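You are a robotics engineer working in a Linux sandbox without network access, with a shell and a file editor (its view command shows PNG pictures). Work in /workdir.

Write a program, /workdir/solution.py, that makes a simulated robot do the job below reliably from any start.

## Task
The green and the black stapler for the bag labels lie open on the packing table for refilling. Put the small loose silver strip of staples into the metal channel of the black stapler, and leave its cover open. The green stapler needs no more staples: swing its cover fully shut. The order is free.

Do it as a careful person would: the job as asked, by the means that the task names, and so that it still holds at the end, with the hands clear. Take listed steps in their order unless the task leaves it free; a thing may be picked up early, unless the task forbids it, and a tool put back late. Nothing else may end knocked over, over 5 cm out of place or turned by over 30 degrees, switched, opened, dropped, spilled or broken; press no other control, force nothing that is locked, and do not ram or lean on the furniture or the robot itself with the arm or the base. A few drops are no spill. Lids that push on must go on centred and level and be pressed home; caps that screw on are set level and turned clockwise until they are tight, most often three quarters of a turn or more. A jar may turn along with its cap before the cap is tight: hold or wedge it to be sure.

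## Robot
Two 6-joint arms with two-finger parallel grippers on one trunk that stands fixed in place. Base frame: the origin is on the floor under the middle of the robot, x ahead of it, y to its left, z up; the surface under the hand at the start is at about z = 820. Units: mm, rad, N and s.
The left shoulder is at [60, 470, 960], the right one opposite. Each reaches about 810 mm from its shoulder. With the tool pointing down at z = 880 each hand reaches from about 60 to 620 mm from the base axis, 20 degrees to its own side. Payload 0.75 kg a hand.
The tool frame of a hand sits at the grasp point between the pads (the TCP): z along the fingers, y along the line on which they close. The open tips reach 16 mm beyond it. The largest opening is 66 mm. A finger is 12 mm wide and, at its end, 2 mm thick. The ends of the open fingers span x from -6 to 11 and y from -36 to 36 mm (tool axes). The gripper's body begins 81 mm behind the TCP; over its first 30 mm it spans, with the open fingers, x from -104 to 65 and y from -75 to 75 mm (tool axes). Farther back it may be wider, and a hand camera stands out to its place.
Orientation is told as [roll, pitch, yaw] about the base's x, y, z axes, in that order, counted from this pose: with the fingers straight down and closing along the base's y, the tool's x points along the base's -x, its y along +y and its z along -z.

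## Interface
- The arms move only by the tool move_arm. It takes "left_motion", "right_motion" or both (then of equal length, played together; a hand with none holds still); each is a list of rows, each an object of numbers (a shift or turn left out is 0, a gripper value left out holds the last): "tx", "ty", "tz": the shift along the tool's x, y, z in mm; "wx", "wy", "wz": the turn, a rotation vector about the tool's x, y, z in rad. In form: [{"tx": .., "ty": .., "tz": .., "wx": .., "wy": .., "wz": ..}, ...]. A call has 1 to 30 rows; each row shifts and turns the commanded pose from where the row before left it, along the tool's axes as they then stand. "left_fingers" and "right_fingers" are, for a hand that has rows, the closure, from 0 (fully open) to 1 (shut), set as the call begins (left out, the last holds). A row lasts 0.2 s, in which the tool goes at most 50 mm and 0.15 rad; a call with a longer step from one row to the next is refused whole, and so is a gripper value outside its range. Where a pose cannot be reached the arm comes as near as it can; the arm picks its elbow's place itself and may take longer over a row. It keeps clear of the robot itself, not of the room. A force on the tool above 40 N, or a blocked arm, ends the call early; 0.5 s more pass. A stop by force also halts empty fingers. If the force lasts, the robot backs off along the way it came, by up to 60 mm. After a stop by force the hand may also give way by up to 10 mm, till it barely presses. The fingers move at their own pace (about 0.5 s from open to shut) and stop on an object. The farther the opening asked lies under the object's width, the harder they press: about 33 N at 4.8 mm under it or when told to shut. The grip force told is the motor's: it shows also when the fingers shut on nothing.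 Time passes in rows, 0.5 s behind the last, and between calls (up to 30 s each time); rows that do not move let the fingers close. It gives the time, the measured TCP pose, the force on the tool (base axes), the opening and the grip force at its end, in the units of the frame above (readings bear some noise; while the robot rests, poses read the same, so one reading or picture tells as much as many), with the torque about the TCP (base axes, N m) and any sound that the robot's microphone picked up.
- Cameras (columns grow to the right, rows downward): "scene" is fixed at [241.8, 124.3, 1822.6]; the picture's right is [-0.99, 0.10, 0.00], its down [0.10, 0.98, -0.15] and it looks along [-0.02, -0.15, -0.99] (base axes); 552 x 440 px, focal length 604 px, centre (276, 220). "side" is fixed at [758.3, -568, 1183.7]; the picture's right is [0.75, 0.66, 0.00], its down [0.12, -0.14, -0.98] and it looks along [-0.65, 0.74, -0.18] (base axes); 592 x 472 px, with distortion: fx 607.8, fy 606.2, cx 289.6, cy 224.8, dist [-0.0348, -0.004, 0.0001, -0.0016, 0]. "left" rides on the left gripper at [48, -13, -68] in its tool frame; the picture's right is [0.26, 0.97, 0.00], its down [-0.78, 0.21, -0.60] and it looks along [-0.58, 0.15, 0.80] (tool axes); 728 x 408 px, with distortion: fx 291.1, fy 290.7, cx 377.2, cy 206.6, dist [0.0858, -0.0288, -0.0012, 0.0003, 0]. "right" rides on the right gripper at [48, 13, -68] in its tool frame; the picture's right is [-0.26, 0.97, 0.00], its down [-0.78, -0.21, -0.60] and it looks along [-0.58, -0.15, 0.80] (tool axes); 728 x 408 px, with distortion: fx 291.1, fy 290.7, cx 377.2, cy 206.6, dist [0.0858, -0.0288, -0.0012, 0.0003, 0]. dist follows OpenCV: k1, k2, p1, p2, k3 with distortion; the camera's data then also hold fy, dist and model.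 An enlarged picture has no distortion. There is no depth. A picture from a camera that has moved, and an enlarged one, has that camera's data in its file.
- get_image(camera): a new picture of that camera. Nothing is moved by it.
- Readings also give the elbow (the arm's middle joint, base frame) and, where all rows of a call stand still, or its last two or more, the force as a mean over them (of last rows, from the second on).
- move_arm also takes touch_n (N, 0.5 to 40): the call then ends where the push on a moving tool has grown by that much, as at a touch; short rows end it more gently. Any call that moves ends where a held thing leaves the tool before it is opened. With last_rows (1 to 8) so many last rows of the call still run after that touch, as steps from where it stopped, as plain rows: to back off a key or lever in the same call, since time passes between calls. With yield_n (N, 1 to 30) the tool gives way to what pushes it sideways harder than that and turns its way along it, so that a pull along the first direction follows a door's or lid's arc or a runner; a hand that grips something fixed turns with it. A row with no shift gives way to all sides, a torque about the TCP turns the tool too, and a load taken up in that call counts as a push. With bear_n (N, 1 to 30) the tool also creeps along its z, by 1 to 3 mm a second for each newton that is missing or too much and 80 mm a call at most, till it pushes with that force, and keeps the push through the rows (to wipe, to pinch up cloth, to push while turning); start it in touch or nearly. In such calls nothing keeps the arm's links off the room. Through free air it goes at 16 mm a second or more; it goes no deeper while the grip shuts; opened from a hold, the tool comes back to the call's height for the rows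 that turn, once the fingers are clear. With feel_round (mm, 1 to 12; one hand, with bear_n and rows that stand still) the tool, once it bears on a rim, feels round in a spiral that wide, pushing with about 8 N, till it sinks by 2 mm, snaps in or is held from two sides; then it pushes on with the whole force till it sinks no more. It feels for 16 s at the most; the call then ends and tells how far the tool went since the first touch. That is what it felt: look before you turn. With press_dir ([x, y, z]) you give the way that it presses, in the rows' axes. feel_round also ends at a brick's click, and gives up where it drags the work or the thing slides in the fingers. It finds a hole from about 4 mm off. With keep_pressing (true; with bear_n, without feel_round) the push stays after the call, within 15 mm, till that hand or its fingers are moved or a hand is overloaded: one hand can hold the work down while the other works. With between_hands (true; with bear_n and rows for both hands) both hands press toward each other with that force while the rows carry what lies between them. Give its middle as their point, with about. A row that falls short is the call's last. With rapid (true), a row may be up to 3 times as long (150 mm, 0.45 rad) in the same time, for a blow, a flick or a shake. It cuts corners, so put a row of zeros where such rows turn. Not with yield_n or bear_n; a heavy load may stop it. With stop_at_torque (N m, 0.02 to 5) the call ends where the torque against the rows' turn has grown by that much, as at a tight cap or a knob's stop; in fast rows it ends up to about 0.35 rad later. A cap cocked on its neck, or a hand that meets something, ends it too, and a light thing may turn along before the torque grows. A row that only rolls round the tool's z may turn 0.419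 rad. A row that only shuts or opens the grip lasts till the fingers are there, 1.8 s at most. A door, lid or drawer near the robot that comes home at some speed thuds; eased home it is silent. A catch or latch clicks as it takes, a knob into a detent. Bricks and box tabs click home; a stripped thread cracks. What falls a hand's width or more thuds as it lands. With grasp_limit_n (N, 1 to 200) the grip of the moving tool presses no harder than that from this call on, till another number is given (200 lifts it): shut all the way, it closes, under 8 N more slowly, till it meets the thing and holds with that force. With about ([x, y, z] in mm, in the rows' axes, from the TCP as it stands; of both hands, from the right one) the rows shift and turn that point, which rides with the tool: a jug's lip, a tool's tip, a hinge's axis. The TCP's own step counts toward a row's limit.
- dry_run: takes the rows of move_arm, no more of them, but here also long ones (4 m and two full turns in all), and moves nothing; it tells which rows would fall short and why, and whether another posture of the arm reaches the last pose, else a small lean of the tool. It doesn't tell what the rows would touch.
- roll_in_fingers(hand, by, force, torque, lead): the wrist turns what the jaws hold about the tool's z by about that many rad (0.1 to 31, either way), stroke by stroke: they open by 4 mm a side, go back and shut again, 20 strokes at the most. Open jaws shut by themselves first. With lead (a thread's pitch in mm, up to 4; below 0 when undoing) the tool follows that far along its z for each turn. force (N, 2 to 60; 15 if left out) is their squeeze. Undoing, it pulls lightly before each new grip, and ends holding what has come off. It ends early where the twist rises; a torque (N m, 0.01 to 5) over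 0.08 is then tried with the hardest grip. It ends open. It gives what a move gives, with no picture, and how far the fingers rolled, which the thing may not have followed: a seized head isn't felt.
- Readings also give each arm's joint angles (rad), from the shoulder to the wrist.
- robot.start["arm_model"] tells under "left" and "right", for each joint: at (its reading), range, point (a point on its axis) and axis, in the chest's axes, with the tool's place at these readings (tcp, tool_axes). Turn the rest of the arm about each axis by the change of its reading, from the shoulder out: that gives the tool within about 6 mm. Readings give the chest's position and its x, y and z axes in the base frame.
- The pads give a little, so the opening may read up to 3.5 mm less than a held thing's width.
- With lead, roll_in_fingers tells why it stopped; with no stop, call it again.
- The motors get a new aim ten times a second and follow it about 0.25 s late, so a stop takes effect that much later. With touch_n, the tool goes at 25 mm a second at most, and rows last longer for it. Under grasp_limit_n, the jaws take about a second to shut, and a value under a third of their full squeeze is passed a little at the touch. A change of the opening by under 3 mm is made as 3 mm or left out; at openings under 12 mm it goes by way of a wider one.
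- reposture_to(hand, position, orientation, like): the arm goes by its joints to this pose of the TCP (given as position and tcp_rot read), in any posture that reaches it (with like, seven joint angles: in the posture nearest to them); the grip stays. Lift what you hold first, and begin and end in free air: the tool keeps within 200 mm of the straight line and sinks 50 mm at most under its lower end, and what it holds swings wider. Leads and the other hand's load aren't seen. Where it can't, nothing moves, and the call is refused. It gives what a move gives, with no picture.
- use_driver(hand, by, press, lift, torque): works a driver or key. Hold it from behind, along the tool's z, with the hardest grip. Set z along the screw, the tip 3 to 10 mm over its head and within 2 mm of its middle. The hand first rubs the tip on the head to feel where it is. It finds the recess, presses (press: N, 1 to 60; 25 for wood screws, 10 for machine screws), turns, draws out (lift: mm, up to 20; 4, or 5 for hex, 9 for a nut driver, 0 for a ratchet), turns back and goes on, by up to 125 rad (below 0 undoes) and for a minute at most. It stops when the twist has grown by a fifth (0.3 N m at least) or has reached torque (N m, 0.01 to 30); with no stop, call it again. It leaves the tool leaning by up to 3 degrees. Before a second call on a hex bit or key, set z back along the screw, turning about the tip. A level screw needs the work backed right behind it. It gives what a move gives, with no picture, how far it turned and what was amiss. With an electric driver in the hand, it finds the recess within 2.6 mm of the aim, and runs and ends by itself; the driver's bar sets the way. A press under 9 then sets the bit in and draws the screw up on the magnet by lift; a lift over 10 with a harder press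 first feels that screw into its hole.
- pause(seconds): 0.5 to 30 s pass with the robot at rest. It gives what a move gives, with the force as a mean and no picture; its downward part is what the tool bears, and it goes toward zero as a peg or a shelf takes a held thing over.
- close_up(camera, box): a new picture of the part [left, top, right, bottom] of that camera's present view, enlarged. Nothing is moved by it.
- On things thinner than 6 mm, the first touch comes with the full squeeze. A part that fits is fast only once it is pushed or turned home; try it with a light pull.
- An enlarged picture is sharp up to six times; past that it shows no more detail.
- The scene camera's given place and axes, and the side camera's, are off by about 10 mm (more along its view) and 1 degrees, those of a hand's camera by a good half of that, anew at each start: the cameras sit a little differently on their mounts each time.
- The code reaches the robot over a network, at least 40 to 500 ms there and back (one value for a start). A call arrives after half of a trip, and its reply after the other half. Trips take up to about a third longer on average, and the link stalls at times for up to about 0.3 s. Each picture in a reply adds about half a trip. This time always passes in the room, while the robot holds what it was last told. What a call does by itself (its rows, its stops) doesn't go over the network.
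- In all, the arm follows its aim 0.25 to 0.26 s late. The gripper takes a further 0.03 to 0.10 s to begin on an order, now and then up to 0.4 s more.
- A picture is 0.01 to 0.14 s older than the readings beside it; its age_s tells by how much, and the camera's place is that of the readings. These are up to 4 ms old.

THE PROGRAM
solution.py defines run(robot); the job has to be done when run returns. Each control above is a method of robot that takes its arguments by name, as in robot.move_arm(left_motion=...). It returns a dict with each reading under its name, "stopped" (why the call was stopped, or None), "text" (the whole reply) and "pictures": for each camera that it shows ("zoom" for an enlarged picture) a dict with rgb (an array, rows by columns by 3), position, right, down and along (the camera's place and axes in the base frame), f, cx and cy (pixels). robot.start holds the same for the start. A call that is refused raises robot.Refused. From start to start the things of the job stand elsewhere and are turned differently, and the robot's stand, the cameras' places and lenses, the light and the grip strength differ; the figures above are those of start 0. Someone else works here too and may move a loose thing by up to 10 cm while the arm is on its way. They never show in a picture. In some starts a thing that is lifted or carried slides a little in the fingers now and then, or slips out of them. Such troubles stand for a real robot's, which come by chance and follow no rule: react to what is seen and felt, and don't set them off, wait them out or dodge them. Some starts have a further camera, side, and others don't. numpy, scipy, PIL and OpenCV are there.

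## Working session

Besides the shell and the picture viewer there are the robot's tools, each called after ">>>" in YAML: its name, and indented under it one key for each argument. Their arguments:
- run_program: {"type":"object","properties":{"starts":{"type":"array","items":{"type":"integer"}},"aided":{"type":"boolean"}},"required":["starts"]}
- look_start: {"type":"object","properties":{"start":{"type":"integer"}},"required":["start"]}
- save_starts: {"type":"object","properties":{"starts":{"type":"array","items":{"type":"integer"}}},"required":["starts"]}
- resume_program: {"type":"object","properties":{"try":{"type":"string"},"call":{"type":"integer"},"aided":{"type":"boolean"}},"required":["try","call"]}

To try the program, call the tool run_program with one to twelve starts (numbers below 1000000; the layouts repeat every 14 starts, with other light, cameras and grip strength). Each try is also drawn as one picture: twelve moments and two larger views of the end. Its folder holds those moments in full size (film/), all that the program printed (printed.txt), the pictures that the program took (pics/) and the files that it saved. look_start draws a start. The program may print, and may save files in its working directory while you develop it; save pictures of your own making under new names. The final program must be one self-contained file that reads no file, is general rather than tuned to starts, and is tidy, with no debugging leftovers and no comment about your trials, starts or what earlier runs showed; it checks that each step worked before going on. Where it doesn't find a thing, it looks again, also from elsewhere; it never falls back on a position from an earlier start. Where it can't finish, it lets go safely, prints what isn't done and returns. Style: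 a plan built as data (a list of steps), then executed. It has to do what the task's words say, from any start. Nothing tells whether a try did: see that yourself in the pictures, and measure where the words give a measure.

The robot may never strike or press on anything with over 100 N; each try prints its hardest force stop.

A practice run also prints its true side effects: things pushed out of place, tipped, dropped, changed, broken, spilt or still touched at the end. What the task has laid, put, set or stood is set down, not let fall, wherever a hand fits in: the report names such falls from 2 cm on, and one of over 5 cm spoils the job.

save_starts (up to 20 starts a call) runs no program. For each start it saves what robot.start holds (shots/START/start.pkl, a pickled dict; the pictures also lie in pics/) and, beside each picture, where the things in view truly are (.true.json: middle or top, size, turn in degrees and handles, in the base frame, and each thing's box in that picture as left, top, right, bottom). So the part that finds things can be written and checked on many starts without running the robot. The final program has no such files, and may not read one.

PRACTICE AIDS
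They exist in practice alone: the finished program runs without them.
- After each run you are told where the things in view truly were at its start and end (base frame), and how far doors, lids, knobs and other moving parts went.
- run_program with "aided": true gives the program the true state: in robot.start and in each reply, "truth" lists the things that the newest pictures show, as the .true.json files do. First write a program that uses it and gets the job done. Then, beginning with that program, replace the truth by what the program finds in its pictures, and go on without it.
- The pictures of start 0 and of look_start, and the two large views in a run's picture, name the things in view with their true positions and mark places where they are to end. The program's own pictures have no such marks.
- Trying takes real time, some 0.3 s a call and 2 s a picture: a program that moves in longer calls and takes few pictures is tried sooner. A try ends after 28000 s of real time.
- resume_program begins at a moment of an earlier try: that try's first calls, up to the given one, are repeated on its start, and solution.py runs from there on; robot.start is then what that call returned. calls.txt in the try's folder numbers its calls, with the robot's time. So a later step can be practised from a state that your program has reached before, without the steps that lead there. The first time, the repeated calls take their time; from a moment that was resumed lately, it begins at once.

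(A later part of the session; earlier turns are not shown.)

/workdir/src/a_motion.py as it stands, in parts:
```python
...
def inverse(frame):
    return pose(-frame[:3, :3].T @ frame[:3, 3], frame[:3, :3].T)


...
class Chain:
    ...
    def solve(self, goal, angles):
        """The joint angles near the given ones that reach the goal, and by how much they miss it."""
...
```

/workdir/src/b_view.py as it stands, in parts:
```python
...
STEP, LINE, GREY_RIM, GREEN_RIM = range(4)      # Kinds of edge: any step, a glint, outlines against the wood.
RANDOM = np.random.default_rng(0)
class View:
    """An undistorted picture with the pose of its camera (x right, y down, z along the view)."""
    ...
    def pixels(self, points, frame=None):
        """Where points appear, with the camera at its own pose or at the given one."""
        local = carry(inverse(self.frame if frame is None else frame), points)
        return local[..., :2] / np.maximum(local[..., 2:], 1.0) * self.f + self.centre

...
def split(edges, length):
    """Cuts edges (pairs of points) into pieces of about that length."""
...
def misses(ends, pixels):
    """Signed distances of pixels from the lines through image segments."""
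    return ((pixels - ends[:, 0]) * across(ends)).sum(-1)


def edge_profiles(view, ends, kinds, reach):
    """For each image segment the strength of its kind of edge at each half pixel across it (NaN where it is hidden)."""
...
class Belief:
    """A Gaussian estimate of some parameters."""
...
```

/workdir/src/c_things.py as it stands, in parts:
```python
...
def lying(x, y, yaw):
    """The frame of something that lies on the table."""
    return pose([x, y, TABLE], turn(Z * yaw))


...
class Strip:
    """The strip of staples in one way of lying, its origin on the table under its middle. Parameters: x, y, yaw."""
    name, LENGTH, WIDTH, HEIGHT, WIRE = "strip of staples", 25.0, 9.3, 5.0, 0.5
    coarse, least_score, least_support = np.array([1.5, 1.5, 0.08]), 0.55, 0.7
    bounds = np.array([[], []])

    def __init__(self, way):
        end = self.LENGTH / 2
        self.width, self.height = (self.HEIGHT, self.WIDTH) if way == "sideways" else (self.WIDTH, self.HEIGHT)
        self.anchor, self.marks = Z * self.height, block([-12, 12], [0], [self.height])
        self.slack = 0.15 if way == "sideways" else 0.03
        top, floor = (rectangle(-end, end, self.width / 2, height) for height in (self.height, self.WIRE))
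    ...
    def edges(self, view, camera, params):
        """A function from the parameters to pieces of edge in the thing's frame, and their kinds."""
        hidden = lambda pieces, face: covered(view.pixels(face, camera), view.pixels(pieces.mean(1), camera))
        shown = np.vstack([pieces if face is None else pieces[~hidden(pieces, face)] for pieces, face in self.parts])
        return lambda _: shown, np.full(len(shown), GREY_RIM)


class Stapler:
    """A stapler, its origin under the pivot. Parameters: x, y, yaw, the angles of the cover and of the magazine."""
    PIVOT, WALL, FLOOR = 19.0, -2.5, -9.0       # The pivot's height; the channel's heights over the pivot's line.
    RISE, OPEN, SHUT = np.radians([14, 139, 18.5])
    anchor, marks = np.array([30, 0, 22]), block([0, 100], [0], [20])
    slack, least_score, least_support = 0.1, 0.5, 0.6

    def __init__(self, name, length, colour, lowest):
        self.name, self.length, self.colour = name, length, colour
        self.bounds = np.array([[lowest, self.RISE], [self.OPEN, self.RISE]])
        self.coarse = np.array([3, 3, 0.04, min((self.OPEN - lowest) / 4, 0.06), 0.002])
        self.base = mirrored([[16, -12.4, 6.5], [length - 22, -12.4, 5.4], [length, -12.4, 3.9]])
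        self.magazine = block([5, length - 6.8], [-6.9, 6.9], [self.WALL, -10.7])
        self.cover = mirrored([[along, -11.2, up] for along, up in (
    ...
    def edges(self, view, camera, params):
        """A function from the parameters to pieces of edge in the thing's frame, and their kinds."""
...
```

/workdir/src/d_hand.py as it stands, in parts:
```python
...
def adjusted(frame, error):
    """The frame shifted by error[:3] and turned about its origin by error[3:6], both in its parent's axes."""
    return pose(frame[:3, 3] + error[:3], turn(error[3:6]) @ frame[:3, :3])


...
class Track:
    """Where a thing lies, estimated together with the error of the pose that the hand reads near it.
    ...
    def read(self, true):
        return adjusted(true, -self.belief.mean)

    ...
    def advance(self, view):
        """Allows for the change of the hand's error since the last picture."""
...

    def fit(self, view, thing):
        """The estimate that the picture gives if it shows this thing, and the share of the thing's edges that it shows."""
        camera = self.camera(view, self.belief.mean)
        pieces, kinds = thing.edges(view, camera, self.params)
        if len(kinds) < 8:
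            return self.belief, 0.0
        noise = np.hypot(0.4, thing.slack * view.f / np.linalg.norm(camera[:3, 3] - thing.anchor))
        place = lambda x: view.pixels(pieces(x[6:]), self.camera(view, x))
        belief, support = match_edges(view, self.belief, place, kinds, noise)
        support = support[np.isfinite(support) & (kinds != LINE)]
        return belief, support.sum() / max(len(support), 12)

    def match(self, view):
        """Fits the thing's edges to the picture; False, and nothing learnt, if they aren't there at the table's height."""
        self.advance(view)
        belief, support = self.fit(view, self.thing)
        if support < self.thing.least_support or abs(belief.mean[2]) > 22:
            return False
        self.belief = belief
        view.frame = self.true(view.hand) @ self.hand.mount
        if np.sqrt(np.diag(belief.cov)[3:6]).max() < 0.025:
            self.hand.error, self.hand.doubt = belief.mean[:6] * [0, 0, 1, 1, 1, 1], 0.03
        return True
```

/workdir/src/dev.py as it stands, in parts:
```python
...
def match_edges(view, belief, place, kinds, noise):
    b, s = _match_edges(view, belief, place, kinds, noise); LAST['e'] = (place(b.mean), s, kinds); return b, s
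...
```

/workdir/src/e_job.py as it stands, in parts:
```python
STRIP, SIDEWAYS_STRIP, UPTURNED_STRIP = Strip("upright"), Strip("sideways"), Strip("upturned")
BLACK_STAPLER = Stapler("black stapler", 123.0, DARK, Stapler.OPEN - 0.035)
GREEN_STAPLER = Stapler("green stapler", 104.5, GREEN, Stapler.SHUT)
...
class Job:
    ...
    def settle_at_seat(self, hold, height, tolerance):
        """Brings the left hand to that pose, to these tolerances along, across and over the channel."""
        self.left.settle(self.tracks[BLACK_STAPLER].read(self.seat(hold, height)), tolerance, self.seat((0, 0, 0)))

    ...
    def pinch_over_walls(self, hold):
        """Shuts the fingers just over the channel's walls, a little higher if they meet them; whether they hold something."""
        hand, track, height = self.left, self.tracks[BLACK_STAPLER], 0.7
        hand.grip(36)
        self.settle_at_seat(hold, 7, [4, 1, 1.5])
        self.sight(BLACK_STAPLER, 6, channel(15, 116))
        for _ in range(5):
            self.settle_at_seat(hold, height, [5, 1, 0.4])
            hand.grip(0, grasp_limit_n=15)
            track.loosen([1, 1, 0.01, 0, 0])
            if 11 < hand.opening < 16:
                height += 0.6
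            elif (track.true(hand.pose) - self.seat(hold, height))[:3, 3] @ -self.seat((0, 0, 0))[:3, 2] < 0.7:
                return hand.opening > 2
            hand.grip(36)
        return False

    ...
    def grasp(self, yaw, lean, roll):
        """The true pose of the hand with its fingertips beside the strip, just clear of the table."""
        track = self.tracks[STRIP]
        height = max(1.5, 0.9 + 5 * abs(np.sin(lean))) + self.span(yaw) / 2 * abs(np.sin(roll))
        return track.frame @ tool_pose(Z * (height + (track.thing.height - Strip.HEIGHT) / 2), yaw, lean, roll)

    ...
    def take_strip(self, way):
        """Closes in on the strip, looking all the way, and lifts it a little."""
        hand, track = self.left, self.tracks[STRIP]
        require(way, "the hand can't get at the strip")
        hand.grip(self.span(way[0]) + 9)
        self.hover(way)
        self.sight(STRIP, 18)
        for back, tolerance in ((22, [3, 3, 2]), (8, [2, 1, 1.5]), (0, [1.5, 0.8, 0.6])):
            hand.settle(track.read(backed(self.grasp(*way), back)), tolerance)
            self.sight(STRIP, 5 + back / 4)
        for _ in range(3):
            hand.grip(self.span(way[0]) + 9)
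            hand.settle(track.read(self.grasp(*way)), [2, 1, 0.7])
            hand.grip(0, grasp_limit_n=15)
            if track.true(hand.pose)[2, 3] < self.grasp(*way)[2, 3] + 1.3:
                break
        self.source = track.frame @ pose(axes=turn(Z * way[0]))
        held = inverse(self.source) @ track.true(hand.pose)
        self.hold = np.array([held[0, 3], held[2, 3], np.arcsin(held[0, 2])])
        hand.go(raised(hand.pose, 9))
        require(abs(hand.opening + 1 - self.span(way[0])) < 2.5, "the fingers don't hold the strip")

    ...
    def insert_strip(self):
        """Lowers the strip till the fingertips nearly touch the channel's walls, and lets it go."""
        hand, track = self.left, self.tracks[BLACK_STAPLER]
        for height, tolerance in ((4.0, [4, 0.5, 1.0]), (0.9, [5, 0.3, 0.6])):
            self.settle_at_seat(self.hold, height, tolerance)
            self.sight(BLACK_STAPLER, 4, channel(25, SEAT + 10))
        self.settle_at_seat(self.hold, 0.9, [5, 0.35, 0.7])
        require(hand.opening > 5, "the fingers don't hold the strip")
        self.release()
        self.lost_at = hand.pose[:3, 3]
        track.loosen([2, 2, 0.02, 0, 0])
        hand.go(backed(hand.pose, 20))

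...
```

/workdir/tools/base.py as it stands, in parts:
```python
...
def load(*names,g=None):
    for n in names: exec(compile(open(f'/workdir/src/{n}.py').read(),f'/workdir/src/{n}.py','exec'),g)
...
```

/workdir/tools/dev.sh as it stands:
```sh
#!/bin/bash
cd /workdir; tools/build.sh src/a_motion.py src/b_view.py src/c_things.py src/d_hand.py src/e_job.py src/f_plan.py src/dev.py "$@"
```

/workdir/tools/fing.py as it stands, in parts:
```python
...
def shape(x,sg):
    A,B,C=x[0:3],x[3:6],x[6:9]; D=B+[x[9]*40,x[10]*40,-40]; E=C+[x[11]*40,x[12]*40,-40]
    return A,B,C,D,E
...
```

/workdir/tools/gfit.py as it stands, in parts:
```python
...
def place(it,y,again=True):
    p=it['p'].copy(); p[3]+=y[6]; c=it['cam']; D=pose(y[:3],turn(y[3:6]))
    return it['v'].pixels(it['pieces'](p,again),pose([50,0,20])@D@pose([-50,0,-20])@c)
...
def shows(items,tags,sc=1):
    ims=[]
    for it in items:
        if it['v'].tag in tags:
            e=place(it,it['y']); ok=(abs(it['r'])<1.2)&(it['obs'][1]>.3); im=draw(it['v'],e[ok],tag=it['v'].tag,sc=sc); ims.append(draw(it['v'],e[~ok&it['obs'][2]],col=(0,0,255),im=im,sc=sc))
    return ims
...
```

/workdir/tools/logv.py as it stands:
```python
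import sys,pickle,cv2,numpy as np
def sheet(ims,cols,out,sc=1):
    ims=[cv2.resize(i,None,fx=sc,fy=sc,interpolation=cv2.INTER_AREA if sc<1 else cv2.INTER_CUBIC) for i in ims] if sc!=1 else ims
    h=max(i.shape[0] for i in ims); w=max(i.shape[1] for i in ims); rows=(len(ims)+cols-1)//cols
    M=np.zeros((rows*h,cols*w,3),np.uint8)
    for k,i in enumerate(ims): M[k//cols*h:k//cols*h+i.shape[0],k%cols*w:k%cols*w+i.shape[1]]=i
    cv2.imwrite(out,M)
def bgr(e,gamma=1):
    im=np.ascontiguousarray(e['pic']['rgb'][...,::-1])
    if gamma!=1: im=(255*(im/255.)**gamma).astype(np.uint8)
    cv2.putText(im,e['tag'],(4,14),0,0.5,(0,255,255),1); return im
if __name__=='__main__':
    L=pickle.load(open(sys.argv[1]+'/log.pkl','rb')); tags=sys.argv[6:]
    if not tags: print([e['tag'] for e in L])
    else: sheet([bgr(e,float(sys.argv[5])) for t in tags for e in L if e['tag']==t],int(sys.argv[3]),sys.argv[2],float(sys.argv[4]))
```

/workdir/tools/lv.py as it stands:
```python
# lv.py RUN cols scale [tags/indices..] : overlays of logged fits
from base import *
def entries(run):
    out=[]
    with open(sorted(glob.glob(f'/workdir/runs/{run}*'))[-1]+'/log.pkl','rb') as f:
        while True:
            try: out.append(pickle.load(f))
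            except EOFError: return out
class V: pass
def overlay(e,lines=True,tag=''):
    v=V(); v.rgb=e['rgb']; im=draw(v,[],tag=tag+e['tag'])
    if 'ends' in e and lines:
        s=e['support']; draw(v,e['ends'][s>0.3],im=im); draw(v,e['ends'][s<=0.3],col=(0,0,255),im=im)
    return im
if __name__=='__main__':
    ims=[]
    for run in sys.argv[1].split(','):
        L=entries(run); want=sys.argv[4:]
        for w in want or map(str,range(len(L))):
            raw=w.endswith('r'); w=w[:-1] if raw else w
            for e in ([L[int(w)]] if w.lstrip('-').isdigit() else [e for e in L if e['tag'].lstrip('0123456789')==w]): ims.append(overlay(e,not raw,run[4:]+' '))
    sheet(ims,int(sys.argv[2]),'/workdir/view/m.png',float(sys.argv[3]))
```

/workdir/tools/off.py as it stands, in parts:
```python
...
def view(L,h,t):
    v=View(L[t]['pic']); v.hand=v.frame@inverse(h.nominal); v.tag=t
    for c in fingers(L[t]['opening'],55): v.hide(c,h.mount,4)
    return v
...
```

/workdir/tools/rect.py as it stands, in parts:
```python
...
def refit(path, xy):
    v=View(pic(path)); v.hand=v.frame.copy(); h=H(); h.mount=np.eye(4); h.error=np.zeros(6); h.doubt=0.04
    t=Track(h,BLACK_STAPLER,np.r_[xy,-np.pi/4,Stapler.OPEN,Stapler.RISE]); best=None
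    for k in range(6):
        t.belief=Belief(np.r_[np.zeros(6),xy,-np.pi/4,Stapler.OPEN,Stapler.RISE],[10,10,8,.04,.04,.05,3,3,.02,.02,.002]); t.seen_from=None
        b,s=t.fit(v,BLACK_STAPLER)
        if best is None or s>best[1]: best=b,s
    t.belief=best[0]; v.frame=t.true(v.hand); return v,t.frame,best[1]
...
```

View /workdir/view/m.png

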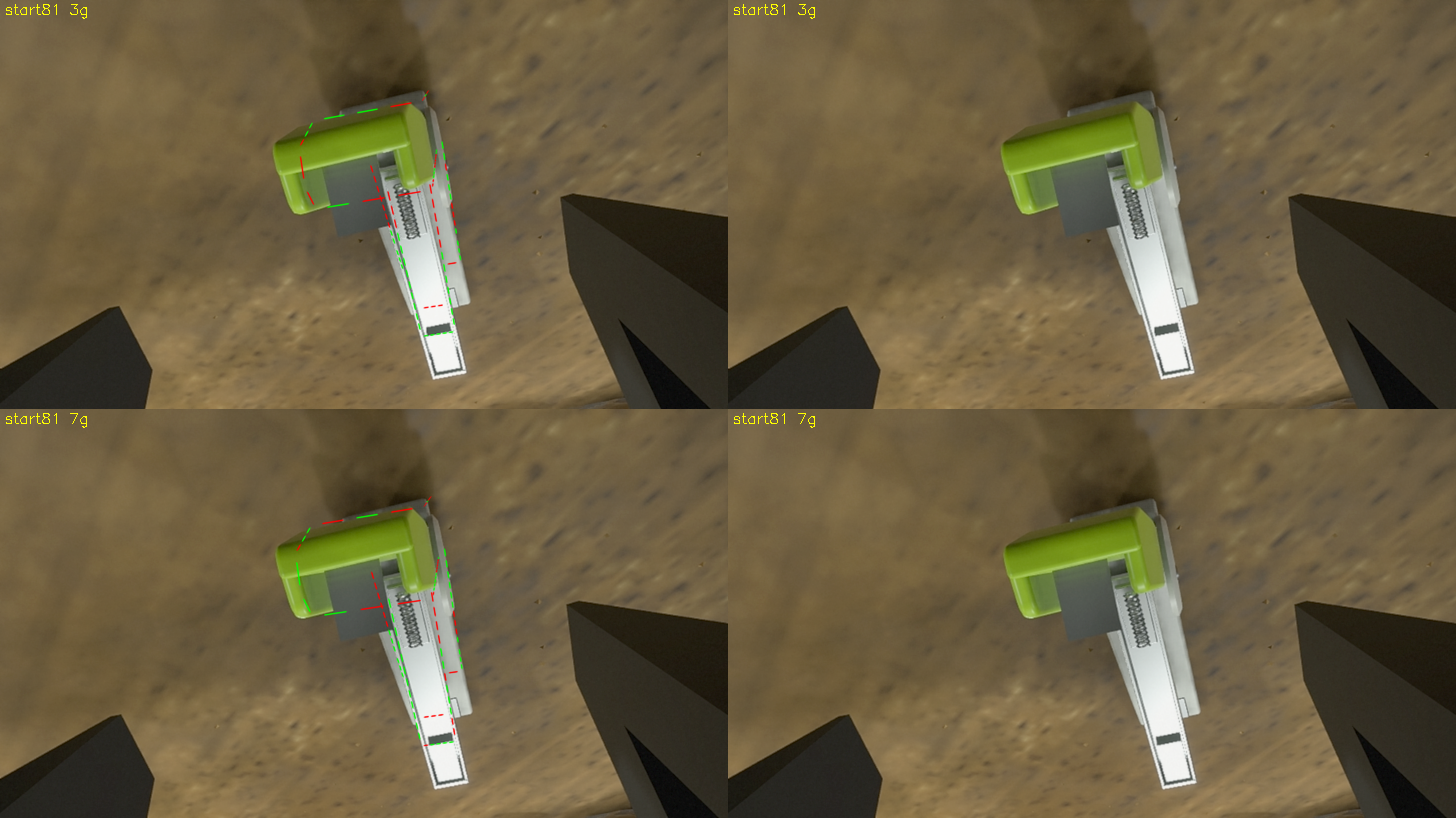

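```bash
cd /workdir/tools && cat base.py && ls . && grep -l "prior" *.py
```

```text
import sys,pickle,glob,json
sys.path.insert(0,'/workdir/tools')
from logv import sheet
def load(*names,g=None):
    for n in names: exec(compile(open(f'/workdir/src/{n}.py').read(),f'/workdir/src/{n}.py','exec'),g)
import numpy as np, cv2
np.set_printoptions(precision=2,suppress=True,linewidth=200)
def draw(view,ends,pts=None,w=None,sc=1,gamma=0.7,col=(0,255,0),im=None,tag=None):
    if im is None:
        im=np.ascontiguousarray(view.rgb[...,::-1]); im=(255*(im/255.)**gamma).astype(np.uint8)
        if sc!=1: im=cv2.resize(im,None,fx=sc,fy=sc,interpolation=cv2.INTER_CUBIC)
    P=lambda p: tuple(np.clip(np.round(((p+0.5)*sc-0.5)*16),-1e6,1e6).astype(int).tolist())
    for a,b in ends: cv2.line(im,P(a*0.8+b*0.2),P(a*0.2+b*0.8),col,1,cv2.LINE_AA,4)
    if pts is not None:
        for p,k in zip(pts,w):
            if k>0: cv2.circle(im,P(p),24,(0,0,255),-1,cv2.LINE_AA,4)
    if tag: cv2.putText(im,tag,(4,14),0,0.5,(0,255,255),1)
    return im
arrive.py
ba.py
base.py
build.sh
cal.py
cal2.py
cal3.py
chi.py
clr.py
cls.py
col.py
cross.py
dev.sh
drop.sh
ends.py
feas.py
fing.py
fing2.py
geo.py
gfit.py
idplot.py
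jo.py
last.py
lib0.py
logv.py
lv.py
mont.py
off.py
orth.py
pr.py
prof.py
prof2.py
reach.py
rect.py
rel.py
replay_b.py
rs.py
rt.py
rt2.py
sba.py
sc.py
sect.py
shape.py
side.py
sp.py
spot1.py
sum.sh
summ.py
tb.py
trk1.py
trk2.py
up.py
wide.py
chi.py
cls.py
pr.py
rs.py
side.py
sp.py
wide.py
```

```bash
cd /workdir && grep -c "FAIL" runs/03[4-8]*/dev.txt | grep -v ":0" ; grep "FAIL" runs/03[4-8]*/dev.txt | cut -c1-70
```

```text
runs/034_start67/dev.txt:2
runs/034_start74/dev.txt:1
runs/034_start77/dev.txt:1
runs/035_start0/dev.txt:2
runs/035_start1/dev.txt:14
runs/035_start2/dev.txt:6
runs/035_start3/dev.txt:1
runs/035_start7/dev.txt:2
runs/036_start0/dev.txt:4
runs/036_start1/dev.txt:5
runs/036_start10/dev.txt:14
runs/036_start2/dev.txt:14
runs/036_start3/dev.txt:4
runs/036_start9/dev.txt:6
runs/038_start79/dev.txt:1
runs/038_start80/dev.txt:1
runs/038_start81/dev.txt:3
runs/038_start83/dev.txt:18
runs/038_start85/dev.txt:1
runs/038_start86/dev.txt:22
runs/038_start90/dev.txt:1
runs/034_start67/dev.txt:  16g FAIL 0.56 z1.0 tip=[ 56.3 -12.5 204.7] 
runs/034_start67/dev.txt:  17g FAIL 0.42 z1.0 tip=[ 89.9  10.8 207.7] 
runs/034_start74/dev.txt:  11g FAIL 0.58 z3.2 tip=[ 66.5  -1.3 197. ] 
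runs/034_start77/dev.txt:  31s FAIL 0.00 z3.5 tip=[-11.2  -7.4  52.3] 
runs/035_start0/dev.txt:  27w FAIL 0.89 z4.2 tip=[ -0.  -32.7  48.8] d
runs/035_start0/dev.txt:  33w FAIL 0.89 z4.2 tip=[ -0.  -33.9  48.4] d
runs/035_start1/dev.txt:  24s FAIL 0.43 z1.0 tip=[-58.2 116.8 157.2] d
runs/035_start1/dev.txt:  25w FAIL 0.46 z1.0 tip=[204.8  59.6 157.2] d
runs/035_start1/dev.txt:  30s FAIL 0.40 z1.0 tip=[123.1 -97.3 174.9] d
runs/035_start1/dev.txt:  31w FAIL 0.49 z1.0 tip=[-117.    90.4  174.9
runs/035_start1/dev.txt:  36s FAIL 0.54 z1.0 tip=[-34.6 -73.4 171.4] d
runs/035_start1/dev.txt:  37w FAIL 0.53 z1.0 tip=[ 41.5  66.5 171.4] d
runs/035_start1/dev.txt:  38s FAIL 0.66 z1.0 tip=[107.2 119.6 157.4] d
runs/035_start1/dev.txt:  39w FAIL 0.60 z1.0 tip=[-102.5 -121.3  157.4
runs/035_start1/dev.txt:  45s FAIL 0.52 z1.0 tip=[ 11.5  18.6 171.2] d
runs/035_start1/dev.txt:  46w FAIL 0.67 z1.0 tip=[ 24.    0.5 171.2] d
runs/035_start1/dev.txt:  49s FAIL 0.66 z1.0 tip=[-13.5  53.9 169.2] d
runs/035_start1/dev.txt:  52s FAIL 0.48 z1.0 tip=[-118.5   96.7  175.3
runs/035_start1/dev.txt:  53w FAIL 0.46 z1.0 tip=[-116.1   96.1  175.3
runs/035_start1/dev.txt:  59w FAIL 0.51 z1.0 tip=[ 44.6  67.8 169.7] d
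runs/035_start2/dev.txt:  24s FAIL 0.55 z1.0 tip=[124.1  61.8 183.1] d
runs/035_start2/dev.txt:  25w FAIL 0.52 z1.0 tip=[119.3  67.  183.1] d
runs/035_start2/dev.txt:  26s FAIL 0.63 z1.0 tip=[145.7  99.9 133.2] d
runs/035_start2/dev.txt:  29s FAIL 0.58 z1.0 tip=[  40.8 -125.8  185.6
runs/035_start2/dev.txt:  30w FAIL 0.57 z1.0 tip=[  40.8 -125.7  185.6
runs/035_start2/dev.txt:  37s FAIL 0.55 z1.0 tip=[-74.4 -43.3 172.7] d
runs/035_start3/dev.txt:  53w FAIL 0.90 z4.5 tip=[-3.3 32.4 47.2] d=[0
runs/035_start7/dev.txt:  8s FAIL 0.00 z3.3 tip=[16.3  9.  54.2] d=[0.
runs/035_start7/dev.txt:  28b FAIL 0.29 z1.9 tip=[80.   0.1 44.5] d=[0
runs/036_start0/dev.txt:  29s FAIL 0.59 z1.0 tip=[-39.7  36.3 181.9] d
runs/036_start0/dev.txt:  42s FAIL 0.61 z1.0 tip=[-28.5  34.3 188. ] d
runs/036_start0/dev.txt:  55s FAIL 0.58 z1.0 tip=[-28.   33.4 185.8] d
runs/036_start0/dev.txt:  68s FAIL 0.63 z1.0 tip=[-29.4  34.6 185.4] d
runs/036_start1/dev.txt:  23b FAIL 0.00 z1.0 tip=[-226.3  105.4  175.5
runs/036_start1/dev.txt:  32b FAIL 0.40 z1.0 tip=[-215.   109.8  174. 
runs/036_start1/dev.txt:  41b FAIL 0.39 z1.0 tip=[-217.6  105.6  174.3
runs/036_start1/dev.txt:  42s FAIL 0.58 z1.0 tip=[  9.7  29.8 174.3] d
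runs/036_start1/dev.txt:  51b FAIL 0.00 z1.0 tip=[-214.4   97.7  175.3
runs/036_start10/dev.txt:  6b FAIL 0.29 z1.0 tip=[-172.8  192.5  185.3
runs/036_start10/dev.txt:  24s FAIL 0.64 z1.0 tip=[ 71.9 -15.6 171.1] 
runs/036_start10/dev.txt:  28w FAIL 0.00 z3.4 tip=[ 4.9  0.5 26.7] d=[
runs/036_start10/dev.txt:  35s FAIL 0.70 z1.0 tip=[ 86.5 104.9 171.9] 
runs/036_start10/dev.txt:  41s FAIL 0.64 z1.0 tip=[-99.8  14.8 175.2] 
runs/036_start10/dev.txt:  42w FAIL 0.56 z1.0 tip=[ 93.1 -34.7 175.2] 
runs/036_start10/dev.txt:  43b FAIL 0.25 z1.0 tip=[-92.   51.5 175.8] 
runs/036_start10/dev.txt:  44s FAIL 0.59 z1.0 tip=[ 36.7 -13.1 177.9] 
runs/036_start10/dev.txt:  53b FAIL 0.25 z1.0 tip=[-274.1  102.3  180.
runs/036_start10/dev.txt:  54s FAIL 0.53 z1.0 tip=[ 17.5   7.2 182.6] 
runs/036_start10/dev.txt:  63b FAIL 0.32 z1.0 tip=[-268.6  103.   180.
runs/036_start10/dev.txt:  71b FAIL 0.10 z1.6 tip=[66.9  2.5 31.5] d=[
runs/036_start10/dev.txt:  73b FAIL 0.60 z1.0 tip=[ 15.5   9.  195.4] 
runs/036_start10/dev.txt:  75b FAIL 0.33 z2.1 tip=[-43.6 -12.  175.6] 
runs/036_start2/dev.txt:  28s FAIL 0.59 z1.0 tip=[-44.5  -2.8 188.3] d
runs/036_start2/dev.txt:  37b FAIL 0.09 z1.0 tip=[-232.1  207.9  184.6
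runs/036_start2/dev.txt:  38s FAIL 0.55 z1.0 tip=[ 22.1  31.3 188. ] d
runs/036_start2/dev.txt:  41w FAIL 0.06 z4.0 tip=[ -0.3 -33.4  48.6] d
runs/036_start2/dev.txt:  45b FAIL 0.24 z1.0 tip=[-227.3  211.4  186.5
runs/036_start2/dev.txt:  48s FAIL 0.57 z1.0 tip=[-46.   49.6 186.5] d
runs/036_start2/dev.txt:  57b FAIL 0.14 z1.0 tip=[-230.3  209.9  183.5
runs/036_start2/dev.txt:  58s FAIL 0.58 z1.0 tip=[ 16.4  25.6 183.5] d
runs/036_start2/dev.txt:  67b FAIL 0.13 z1.0 tip=[-233.5  206.9  184.3
runs/036_start2/dev.txt:  78b FAIL 0.00 z1.0 tip=[-215.   236.4  187.4
runs/036_start2/dev.txt:  79s FAIL 0.57 z1.0 tip=[-41.8 -24.7 187.4] d
runs/036_start2/dev.txt:  88b FAIL 0.16 z1.0 tip=[-230.4  211.   185.4
runs/036_start2/dev.txt:  89s FAIL 0.57 z1.0 tip=[ 20.1  24.1 185.4] d
runs/036_start2/dev.txt:  98b FAIL 0.08 z1.0 tip=[-230.8  210.9  184.7
runs/036_start3/dev.txt:  24s FAIL 0.62 z1.0 tip=[-16.5  43.6 163.4] d
runs/036_start3/dev.txt:  33b FAIL 0.21 z1.0 tip=[-253.9   93.1  163.2
runs/036_start3/dev.txt:  42b FAIL 0.50 z1.0 tip=[-244.3   91.7  163.9
runs/036_start3/dev.txt:  51b FAIL 0.22 z1.0 tip=[-245.6   92.5  163.8
runs/036_start9/dev.txt:  6b FAIL 0.25 z1.0 tip=[-228.5   66.6  197.3]
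runs/036_start9/dev.txt:  9w FAIL 0.65 z1.0 tip=[-30.5 -24.6 197.3] d=
runs/036_start9/dev.txt:  12w FAIL 0.65 z1.0 tip=[ 30.6  24.4 197.3] d
runs/036_start9/dev.txt:  13b FAIL 0.27 z1.0 tip=[-214.3   80.2  192. 
runs/036_start9/dev.txt:  23b FAIL 0.39 z1.7 tip=[68.8  1.7 39.1] d=[0
runs/036_start9/dev.txt:  39b FAIL 0.00 z4.9 tip=[-123.1   47.5   43.7
runs/038_start79/dev.txt:  26b FAIL 0.34 z1.0 tip=[-214.9   85.3  190.
runs/038_start80/dev.txt:  26b FAIL 0.30 z1.0 tip=[-151.   157.4  182.
runs/038_start81/dev.txt:  3g FAIL 0.53 z2.8 tip=[-95.6  -0.9 124.9] d
runs/038_start81/dev.txt:  7g FAIL 0.53 z2.8 tip=[-96.2  -0.2 125.6] d
runs/038_start81/dev.txt:  34b FAIL 0.39 z1.0 tip=[-203.7   38.3  192.
runs/038_start83/dev.txt:  2g FAIL 0.32 z1.0 tip=[-26.3   9.4 198.4] d
runs/038_start83/dev.txt:  3g FAIL 0.39 z1.0 tip=[-108.    19.7  198.4
runs/038_start83/dev.txt:  11g FAIL 0.29 z1.0 tip=[-27.  -97.6 197. ] 
runs/038_start83/dev.txt:  16g FAIL 0.32 z1.0 tip=[-32.9  12.1 201.1] 
runs/038_start83/dev.txt:  17g FAIL 0.32 z1.0 tip=[-108.3   20.6  201.
runs/038_start83/dev.txt:  25g FAIL 0.35 z1.0 tip=[-33.9 -96.9 196.9] 
runs/038_start83/dev.txt:  30g FAIL 0.24 z1.0 tip=[-27.1   7.7 198.6] 
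runs/038_start83/dev.txt:  31g FAIL 0.38 z1.0 tip=[-105.    22.4  198.
runs/038_start83/dev.txt:  39g FAIL 0.43 z1.0 tip=[  -0.4 -111.   198.
runs/038_start83/dev.txt:  44g FAIL 0.28 z1.0 tip=[-23.4   5.3 199.3] 
runs/038_start83/dev.txt:  45g FAIL 0.36 z1.0 tip=[-109.4   17.1  199.
runs/038_start83/dev.txt:  53g FAIL 0.45 z1.0 tip=[   2.4 -109.   197.
runs/038_start83/dev.txt:  58g FAIL 0.23 z1.0 tip=[-33.7  12.4 200. ] 
runs/038_start83/dev.txt:  59g FAIL 0.15 z1.0 tip=[-107.7   26.1  200.
runs/038_start83/dev.txt:  67g FAIL 0.41 z1.0 tip=[-29.6 -94.7 202.2] 
runs/038_start83/dev.txt:  72g FAIL 0.34 z1.0 tip=[-21.5   0.2 200.4] 
runs/038_start83/dev.txt:  73g FAIL 0.31 z1.0 tip=[-108.9   16.2  200.
runs/038_start83/dev.txt:  81g FAIL 0.47 z1.0 tip=[ -12.  -101.8  200.
runs/038_start85/dev.txt:  26b FAIL 0.28 z1.0 tip=[-240.    89.9  177.
runs/038_start86/dev.txt:  60b FAIL 0.22 z1.0 tip=[-220.5  196.9  193.
runs/038_start86/dev.txt:  61s FAIL 0.69 z1.0 tip=[  5.6  21.  193.6] 
runs/038_start86/dev.txt:  70b FAIL 0.17 z1.0 tip=[-226.4  200.7  190.
runs/038_start86/dev.txt:  79b FAIL 0.22 z1.0 tip=[-201.8  205.9  191.
runs/038_start86/dev.txt:  80s FAIL 0.68 z1.0 tip=[-30.9 -33.6 191.8] 
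runs/038_start86/dev.txt:  89b FAIL 0.19 z1.0 tip=[-217.8  199.1  192.
runs/038_start86/dev.txt:  90s FAIL 0.62 z1.0 tip=[ 11.8  16.9 192.4] 
runs/038_start86/dev.txt:  93w FAIL 0.68 z3.8 tip=[  0.4 -32.8  49.5] 
runs/038_start86/dev.txt:  97b FAIL 0.23 z1.0 tip=[-216.7  194.7  193.
runs/038_start86/dev.txt:  98s FAIL 0.67 z1.0 tip=[ -9.3 -20.4 193.5] 
runs/038_start86/dev.txt:  107b FAIL 0.21 z1.0 tip=[-218.7  197.7  190
runs/038_start86/dev.txt:  132b FAIL 0.22 z1.0 tip=[-211.8  203.4  191
runs/038_start86/dev.txt:  133s FAIL 0.63 z1.0 tip=[  7.2  15.2 191.1]
runs/038_start86/dev.txt:  136w FAIL 0.15 z3.9 tip=[ 0.1 32.1 49.8] d=
runs/038_start86/dev.txt:  140b FAIL 0.28 z1.0 tip=[-217.2  193.2  193
runs/038_start86/dev.txt:  141s FAIL 0.63 z1.0 tip=[ -9.  -23.3 193.2]
runs/038_start86/dev.txt:  150b FAIL 0.33 z1.0 tip=[-219.6  196.7  190
runs/038_start86/dev.txt:  159b FAIL 0.19 z1.0 tip=[-195.3  201.8  191
runs/038_start86/dev.txt:  160s FAIL 0.68 z1.0 tip=[-34.  -30.3 191.4]
runs/038_start86/dev.txt:  169b FAIL 0.19 z1.0 tip=[-213.6  199.3  192
runs/038_start86/dev.txt:  170s FAIL 0.65 z1.0 tip=[ 16.1  17.5 192. ]
runs/038_start86/dev.txt:  179b FAIL 0.27 z1.0 tip=[-210.8  197.6  190
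runs/038_start90/dev.txt:  26b FAIL 0.50 z1.0 tip=[-158.9  139.3  186.
```

```bash
cd /workdir/tools && cat wide.py; cat > refit.py <<'EOF'
# refit.py RUN idx.. : repeat logged fits with different searches
from base import *
from lv import entries
load('a_motion','b_view','c_things','d_hand',g=globals())
exec(open('/workdir/src/e_job.py').read().split('def limits')[0])
TH={'s':STRIP,'w':SIDEWAYS_STRIP,'u':UPTURNED_STRIP,'b':BLACK_STAPLER,'g':GREEN_STAPLER}
class H: pass
def rebuild(e):
    v=View.__new__(View); v.f,v.centre,v.rgb,v.free,v.frame,v.hand=e['f'],e['centre'],e['rgb'],e['free'].astype(np.float32),e['frame'],e['hand']
    v.size=np.array(v.rgb.shape[1::-1]); v.soft=cv2.GaussianBlur(v.rgb.astype(np.float32),(0,0),0.7)+8
    h=H(); h.mount=e['mount']; h.error=np.zeros(6); h.doubt=0.03
    t=Track.__new__(Track); t.hand=h; t.thing=TH[e['tag'][-1]]; t.belief=Belief(*e['prior']); t.seen_from=e['seen']; t.advance(v)
    return t,v
if __name__=='__main__':
    L=entries(sys.argv[1])
    for i in sys.argv[2:]:
        e=L[int(i)]
        for infl in (1,1.5,2,3):
            out=[]
            for k in range(8):
                t,v=rebuild(e); b0=t.belief; t.belief=Belief(b0.mean,b0.cov*infl**2)
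                b,s=t.fit(v,t.thing); z=np.linalg.solve(b0.root,b.mean-b0.mean)
                out.append(f'{s:.2f}({np.linalg.norm(z):.1f})')
            print(e['tag'],infl,' '.join(out))
EOF
time python3 refit.py 038_start81 3 7 11
```

```text
from pr import *
import collections
T={'g':GREEN_STAPLER,'b':BLACK_STAPLER,'s':STRIP}
out=collections.defaultdict(list)
for d in sorted(glob.glob('/workdir/runs/02[6-9]*')+glob.glob('/workdir/runs/03*')):
    run=d.split('/')[-1]
    for e in entries(run):
        if 'prior' in e and e['f']<400 and e['tag'][-1] in sys.argv[1]:
            k=e['tag'][-1]; v=view_of(e); row=[]
            for f in (0,1.5,2.5):
                t=track_of(e,T[k]); t.advance(v)
                if f: t.loosen(f*T[k].coarse*np.r_[1,1,1,1,0][:len(T[k].coarse)])
                row.append(t.fit(v,T[k])[1])
            out[k].append(row)
            if min(row)<0.7: print(run,e['tag'],np.round(row,2).tolist())
for k,v in out.items(): print(k,len(v),np.mean(v,0).round(3).tolist(),np.percentile(v,10,axis=0).round(2).tolist())
3g 1 0.48(3.9) 0.53(1.8) 0.51(2.3) 0.51(1.8) 0.51(1.7) 0.47(3.4) 0.50(2.2) 0.52(1.7)
3g 1.5 0.49(3.9) 0.52(4.3) 0.51(4.1) 0.50(3.9) 0.53(3.8) 0.50(4.0) 0.55(4.4) 0.55(4.5)
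3g 2 0.52(4.1) 0.52(4.6) 0.49(4.3) 0.55(4.6) 0.50(4.5) 0.50(4.5) 0.51(4.6) 0.57(4.5)
3g 3 0.56(5.2) 0.50(5.2) 0.48(6.0) 0.54(4.6) 0.47(3.9) 0.48(5.4) 0.49(4.0) 0.52(5.1)
7g 1 0.53(2.1) 0.50(2.2) 0.53(2.4) 0.53(2.3) 0.59(2.5) 0.55(2.3) 0.51(2.4) 0.51(2.5)
7g 1.5 0.50(3.2) 0.47(4.1) 0.48(4.1) 0.54(2.5) 0.62(1.5) 0.48(3.8) 0.63(1.3) 0.48(3.9)
7g 2 0.47(4.0) 0.48(4.2) 0.52(4.4) 0.47(4.2) 0.48(4.1) 0.50(4.4) 0.49(3.0) 0.53(4.3)
7g 3 0.49(6.2) 0.76(3.5) 0.51(4.6) 0.50(4.9) 0.55(4.9) 0.55(4.4) 0.66(5.8) 0.45(4.2)
11g 1 0.91(3.0) 0.90(3.0) 0.83(2.2) 0.91(3.0) 0.82(2.3) 0.84(2.6) 0.82(1.6) 0.91(3.0)
11g 1.5 0.51(4.1) 0.91(3.6) 0.90(3.7) 0.91(3.9) 0.73(1.8) 0.48(3.5) 0.84(2.5) 0.90(3.5)
11g 2 0.90(3.7) 0.53(4.4) 0.85(2.8) 0.46(3.4) 0.91(3.8) 0.53(4.4) 0.53(4.9) 0.49(4.7)
11g 3 0.92(4.1) 0.92(4.3) 0.54(5.1) 0.92(4.0) 0.55(4.8) 0.78(1.4) 0.51(4.8) 0.51(5.4)
real	0m21.031s
user	0m39.023s
sys	0m1.143s
```

```bash
cd /workdir/tools && cat > refit2.py <<'EOF'
from refit import *
import refit, os
os.environ['OMP_NUM_THREADS']='1'
def make(power,keep,steps,n0):
    def search_edges(view, belief, place, kinds, guess, spread):
        ends = place(guess)
        slopes = np.array([misses(ends, place(guess + 0.02 * column).mean(1)) / 0.02 for column in belief.root.T])
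        width = np.linalg.norm(slopes, axis=0) * spread
        reach = int(np.clip(3 * width.max(), 4, 120))
        strength = edge_profiles(view, ends, kinds, reach)[1]
        merit = np.where(np.isnan(strength), 0.15, np.minimum(strength / 0.12, 1.5) ** 0.8)
        w = np.linalg.norm(ends[:,1]-ends[:,0],axis=1)**power if power<3 else np.where(kinds==GREEN_RIM,power,1.0)
        merit *= (w/w.mean())[:,None]
        offset, rows = np.linalg.solve(belief.root, guess - belief.mean), np.arange(len(ends))
        cloud = RANDOM.normal(0, spread, (n0, len(guess)))
        metric = slopes @ slopes.T / len(ends)
        for blur in np.geomspace(max(np.median(width) / 4, 1.0), 0.6, steps):
            smooth = ndimage.gaussian_filter1d(ndimage.maximum_filter1d(merit, 2 * int(blur) + 1, axis=1), 1.5 * blur, axis=1)
            index = np.clip(np.rint(2 * (cloud @ slopes + reach)).astype(int), 0, 4 * reach)
            score = smooth[rows, index].sum(1) * 60 / len(ends) - 0.25 * ((cloud + offset) ** 2).sum(1)
            best = cloud[np.argsort(-score)[:keep]]
            precision = metric * len(guess) / blur ** 2 + np.eye(len(guess)) / (0.4 * spread) ** 2
            jitter = np.linalg.cholesky(np.linalg.inv(precision))
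            cloud = np.vstack([best, np.repeat(best, 30, 0) + RANDOM.normal(size=(30*keep, len(guess))) @ jitter.T])
        return guess + belief.root @ best[0]
    return search_edges
VAR=[(0,150,7,12000),(0.5,150,7,12000),(1,150,7,12000),(3,150,7,12000)]
if __name__=='__main__':
    rows=[]
    for d in sorted(glob.glob('/workdir/runs/03[34]*')+glob.glob('/workdir/runs/038*')):
        run=d.split('/')[-1]
        if not os.path.exists(d+'/log.pkl') or run.endswith('83'): continue
        for e in entries(run):
            if 'prior' in e and e['tag'][-1]=='g' and e['f']>400:
                rel=inverse(lying(*e['prior'][0][6:9]))@adjusted(e['hand'],e['prior'][0])
                if rel[2,3]>175: continue
                row=[]
                for var in VAR:
                    refit.search_edges=make(*var); r=[]
                    for k in range(2):
                        t,v=rebuild(e); r.append(t.fit(v,t.thing)[1])
                    row.append(min(r))
                rows.append(row)
                if min(row)<0.75: print(run,e['tag'],np.round(row,2),flush=True)
    print(len(rows),np.mean(rows,0),np.percentile(rows,10,axis=0))
EOF
time OMP_NUM_THREADS=1 OPENBLAS_NUM_THREADS=1 python3 refit2.py
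```

```text
033_start60 3g [0.73 0.73 0.74 0.68]
033_start64 3g [0.51 0.79 0.72 0.71]
033_start64 9g [0.74 0.76 0.47 0.74]
034_start67 3g [0.86 0.86 0.7  0.86]
034_start68 3g [0.76 0.66 0.65 0.7 ]
034_start70 3g [0.74 0.78 0.74 0.74]
034_start77 3g [0.63 0.74 0.74 0.62]
034_start78 3g [0.55 0.6  0.6  0.4 ]
038_start79 3g [0.56 0.82 0.8  0.75]
038_start80 3g [0.75 0.74 0.74 0.61]
038_start81 3g [0.52 0.89 0.88 0.5 ]
038_start81 7g [0.54 0.91 0.91 0.69]
038_start85 3g [0.72 0.71 0.68 0.65]
038_start86 3g [0.52 0.61 0.61 0.45]
58 [0.85 0.88 0.86 0.85] [0.61 0.74 0.71 0.67]
real	1m13.:00s
user	1m13.507s
sys	0m2.680s
```

```bash
cd /workdir/tools && cat > refit3.py <<'EOF'
from refit2 import *
import collections
VAR=[(0,150,7,12000),(0.5,150,7,12000)]
out=collections.defaultdict(list); ims=[]
for d in sorted(glob.glob('/workdir/runs/034*')+glob.glob('/workdir/runs/038*')):
    run=d.split('/')[-1]
    if not os.path.exists(d+'/log.pkl') or run.endswith('83'): continue
    for e in entries(run)[:45]:
        if 'prior' in e and e['ok']:
            row=[];tips=[]
            for var in VAR:
                refit.search_edges=make(*var)
                t,v=rebuild(e); b,s=t.fit(v,t.thing); row.append(s)
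                tips.append((inverse(lying(*b.mean[6:9]))@adjusted(v.hand,b.mean))[:3,3])
            key=(e['tag'][-1],'far' if e['f']<400 else 'high' if tips[0][2]>100 else 'near')
            out[key].append(row+[np.linalg.norm(tips[0]-tips[1])])
            if abs(row[0]-row[1])>0.12: print(run,e['tag'],key,np.round(row,2),tips[1]-tips[0],flush=True)
for k,v in sorted(out.items()): print(k,len(v),np.mean(v,0).round(3).tolist(),np.percentile(v,5,axis=0).round(2).tolist(),np.percentile(v,95,axis=0).round(2).tolist())
EOF
time OMP_NUM_THREADS=1 OPENBLAS_NUM_THREADS=1 python3 refit3.py
```

```text
034_start77 3g ('g', 'high') [0.41 0.75] [2.68 0.65 0.77]
038_start81 28b ('b', 'far') [0.93 0.79] [ -7.88   2.46 -11.08]
038_start88 11g ('g', 'high') [0.76 0.6 ] [-1.45  0.22  0.26]
('b', 'far') 29 [0.943, 0.937, 0.72] [0.86, 0.82, 0.03] [1.0, 1.0, 1.52]
('b', 'high') 72 [0.909, 0.906, 0.87] [0.78, 0.76, 0.01] [0.98, 0.98, 5.5]
('b', 'near') 155 [0.952, 0.953, 0.129] [0.87, 0.87, 0.0] [1.0, 1.0, 0.42]
('g', 'far') 75 [0.892, 0.891, 0.476] [0.76, 0.75, 0.0] [1.0, 1.0, 2.63]
('g', 'high') 150 [0.846, 0.846, 0.698] [0.7, 0.67, 0.01] [0.98, 0.98, 3.28]
('s', 'far') 29 [1.0, 1.0, 0.098] [1.0, 1.0, 0.02] [1.0, 1.0, 0.31]
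('s', 'near') 126 [1.0, 1.0, 0.007] [1.0, 1.0, 0.0] [1.0, 1.0, 0.02]
real	3m10.938s
user	3m13.567s
sys	0m4.309s
```

```bash
cd /workdir/tools && python3 lv.py 034_start78,038_start86,038_start79,034_start77 2 1 3 && grep -h " 3g" ../runs/034_start78/dev.txt ../runs/038_start86/dev.txt ../runs/038_start79/dev.txt ../runs/034_start77/dev.txt
```

```text
  3g ok 0.60 z2.7 tip=[-98.2  -9.8 122.1] d=[ -6.  -10.3  -5.6] e=-8.1 [ 5.5  0.9 -1.9] p=[ 381. -255.] [-44.5 137.3  13.8]
  3g ok 0.60 z2.5 tip=[-101.7   15.9  114.3] d=[-3.7 15.7 -5.5] e=-9.1 [-1.4  0.1 -1.5] p=[ 340. -144.] [-45.2 142.3  13.6]
  3g ok 0.79 z2.6 tip=[-95.    2.7 128.4] d=[0.  2.6 3.5] e=-1.7 [-0.1  1.9 -2.5] p=[ 332. -195.] [-45.4 138.6  13.6]
  3g ok 0.84 z2.7 tip=[-95.6   7.5 132.2] d=[-1.7  8.3  4.9] e=-0.2 [-3.4 -3.3  3.2] p=[ 374. -239.] [-44.7 138.3  13.4]
```

View /workdir/view/m.png

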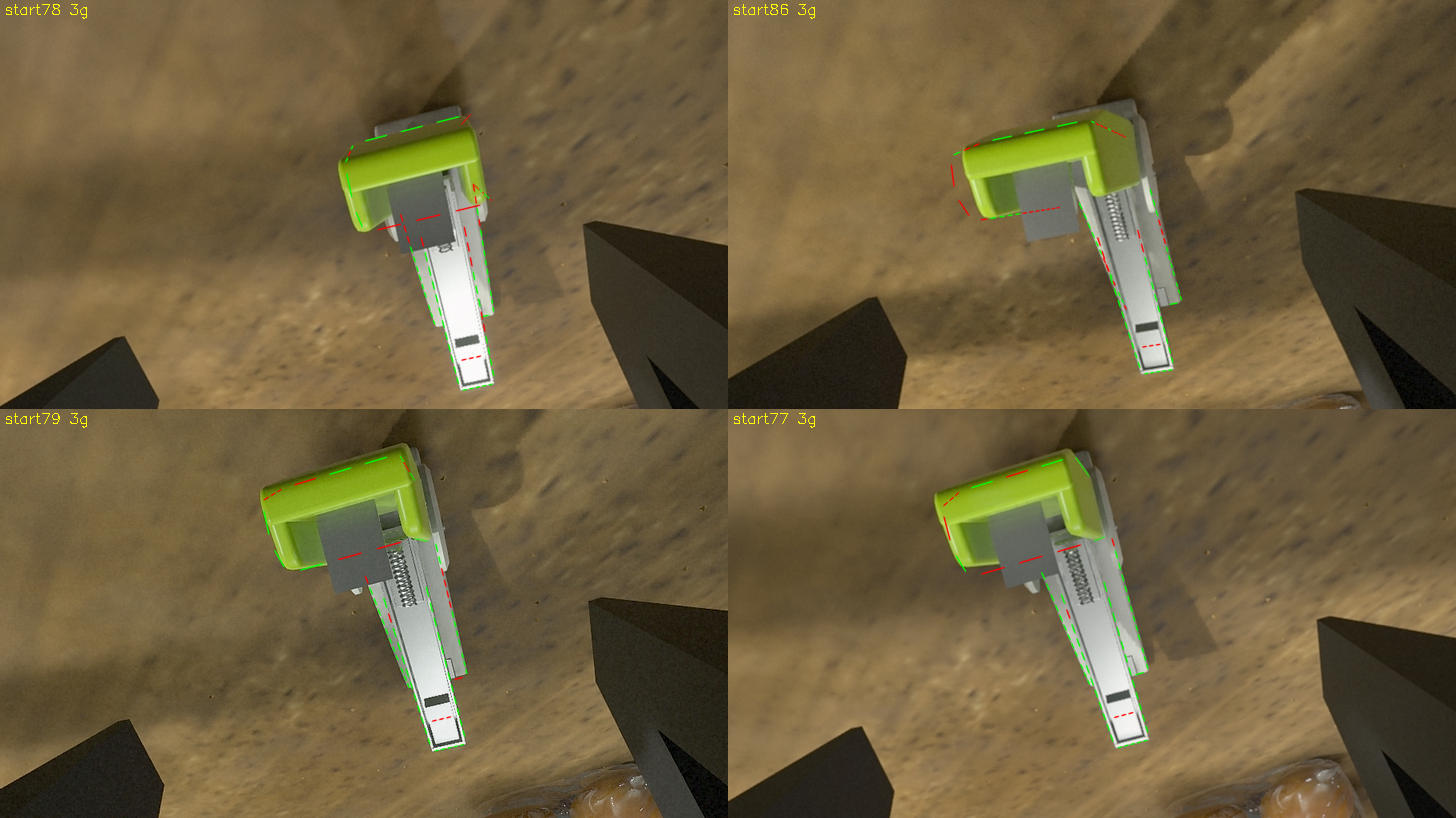

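```bash
cd /workdir && python3 - <<'EOF'
import re
p='src/d_hand.py'; s=open(p).read()
old=s[s.index('    def fit(self, view, thing):'):s.index('    def match(self, view):')]
new='''    def fit(self, view, thing):
        """The estimate that the picture gives if it shows this thing, and the share of the thing's edges that it shows.

        Which edges are in sight depends on the viewpoint, so a poor fit is repeated with those of its own result."""
        best, best_share = self.belief, 0.0
        for _ in range(thing.rounds):
            camera = self.camera(view, best.mean)
            pieces, kinds = thing.edges(view, camera, best.mean[6:])
            if len(kinds) < 8 or best_share > 0.8:
                break
            noise = np.hypot(0.4, thing.slack * view.f / np.linalg.norm(camera[:3, 3] - thing.anchor))
            place = lambda x: view.pixels(pieces(x[6:]), self.camera(view, x))
            belief, support = match_edges(view, self.belief, place, kinds, noise)
            support = support[np.isfinite(support) & (kinds != LINE)]
            share = support.sum() / max(len(support), 12)
            if share > best_share:
                best, best_share = belief, share
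        return best, best_share

'''
s=s.replace(old,new); open(p,'w').write(s)
p='src/c_things.py'; s=open(p).read()
s=s.replace("coarse, least_score, least_support = np.array([1.5, 1.5, 0.08]), 0.55, 0.7","coarse, least_score, least_support, rounds = np.array([1.5, 1.5, 0.08]), 0.55, 0.7, 1")
s=s.replace("slack, least_score, least_support = 0.1, 0.5, 0.6","slack, least_score, least_support, rounds = 0.1, 0.5, 0.6, 3")
open(p,'w').write(s)
EOF
cd tools && sed -i 's/^VAR=.*/VAR=[(0,150,7,12000),(0.5,150,7,12000)]/' refit2.py && time OMP_NUM_THREADS=1 OPENBLAS_NUM_THREADS=1 python3 refit2.py
```

```text
033_start64 9g [0.74 0.74]
034_start77 3g [0.67 0.72]
038_start81 3g [0.6  0.89]
038_start85 3g [0.72 0.78]
038_start86 3g [0.63 0.62]
58 [0.88 0.88] [0.77 0.77]
real	0m55.227s
user	0m54.934s
sys	0m2.009s
```

```bash
cd /workdir && python3 - <<'EOF'
p='src/b_view.py'; s=open(p).read()
s=s.replace('''    merit = np.where(np.isnan(strength), 0.15, np.minimum(strength / 0.12, 1.5) ** 0.8)
''','''    weight = np.linalg.norm(ends[:, 1] - ends[:, 0], axis=1, keepdims=True) ** 0.5
    merit = np.where(np.isnan(strength), 0.15, np.minimum(strength / 0.12, 1.5) ** 0.8) * weight / weight.mean()
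''')
open(p,'w').write(s)
p='src/e_job.py'; s=open(p).read()
for a,b in [("max(1.5, 0.9 + 5 * abs(np.sin(lean)))","max(1.9, 1.3 + 5 * abs(np.sin(lean)))"),
 ("self.grasp(*way)[2, 3] + 1.3:","self.grasp(*way)[2, 3] + 1.1:"),
 ("((4.0, [4, 0.5, 1.0]), (0.9, [5, 0.3, 0.6]))","((4.3, [4, 0.5, 1.0]), (0.8, [5, 0.3, 0.6]))"),
 ("self.settle_at_seat(self.hold, 0.9, [5, 0.35, 0.7])","self.settle_at_seat(self.hold, 0.65, [5, 0.35, 0.6])"),
 ('"""Shuts the fingers just over the channel\'s walls, a little higher if they meet them; whether they hold something."""','"""Shuts the fingers just over the channel\'s walls, or higher if they meet them; whether they hold something."""'),
 ]:
    assert a in s,a
    s=s.replace(a,b)
open(p,'w').write(s)
EOF
awk 'length>125 {print FILENAME": "FNR}' src/[a-f]_*.py; tools/dev.sh && cp -r src old/src_039
```

```text
(no output)
```

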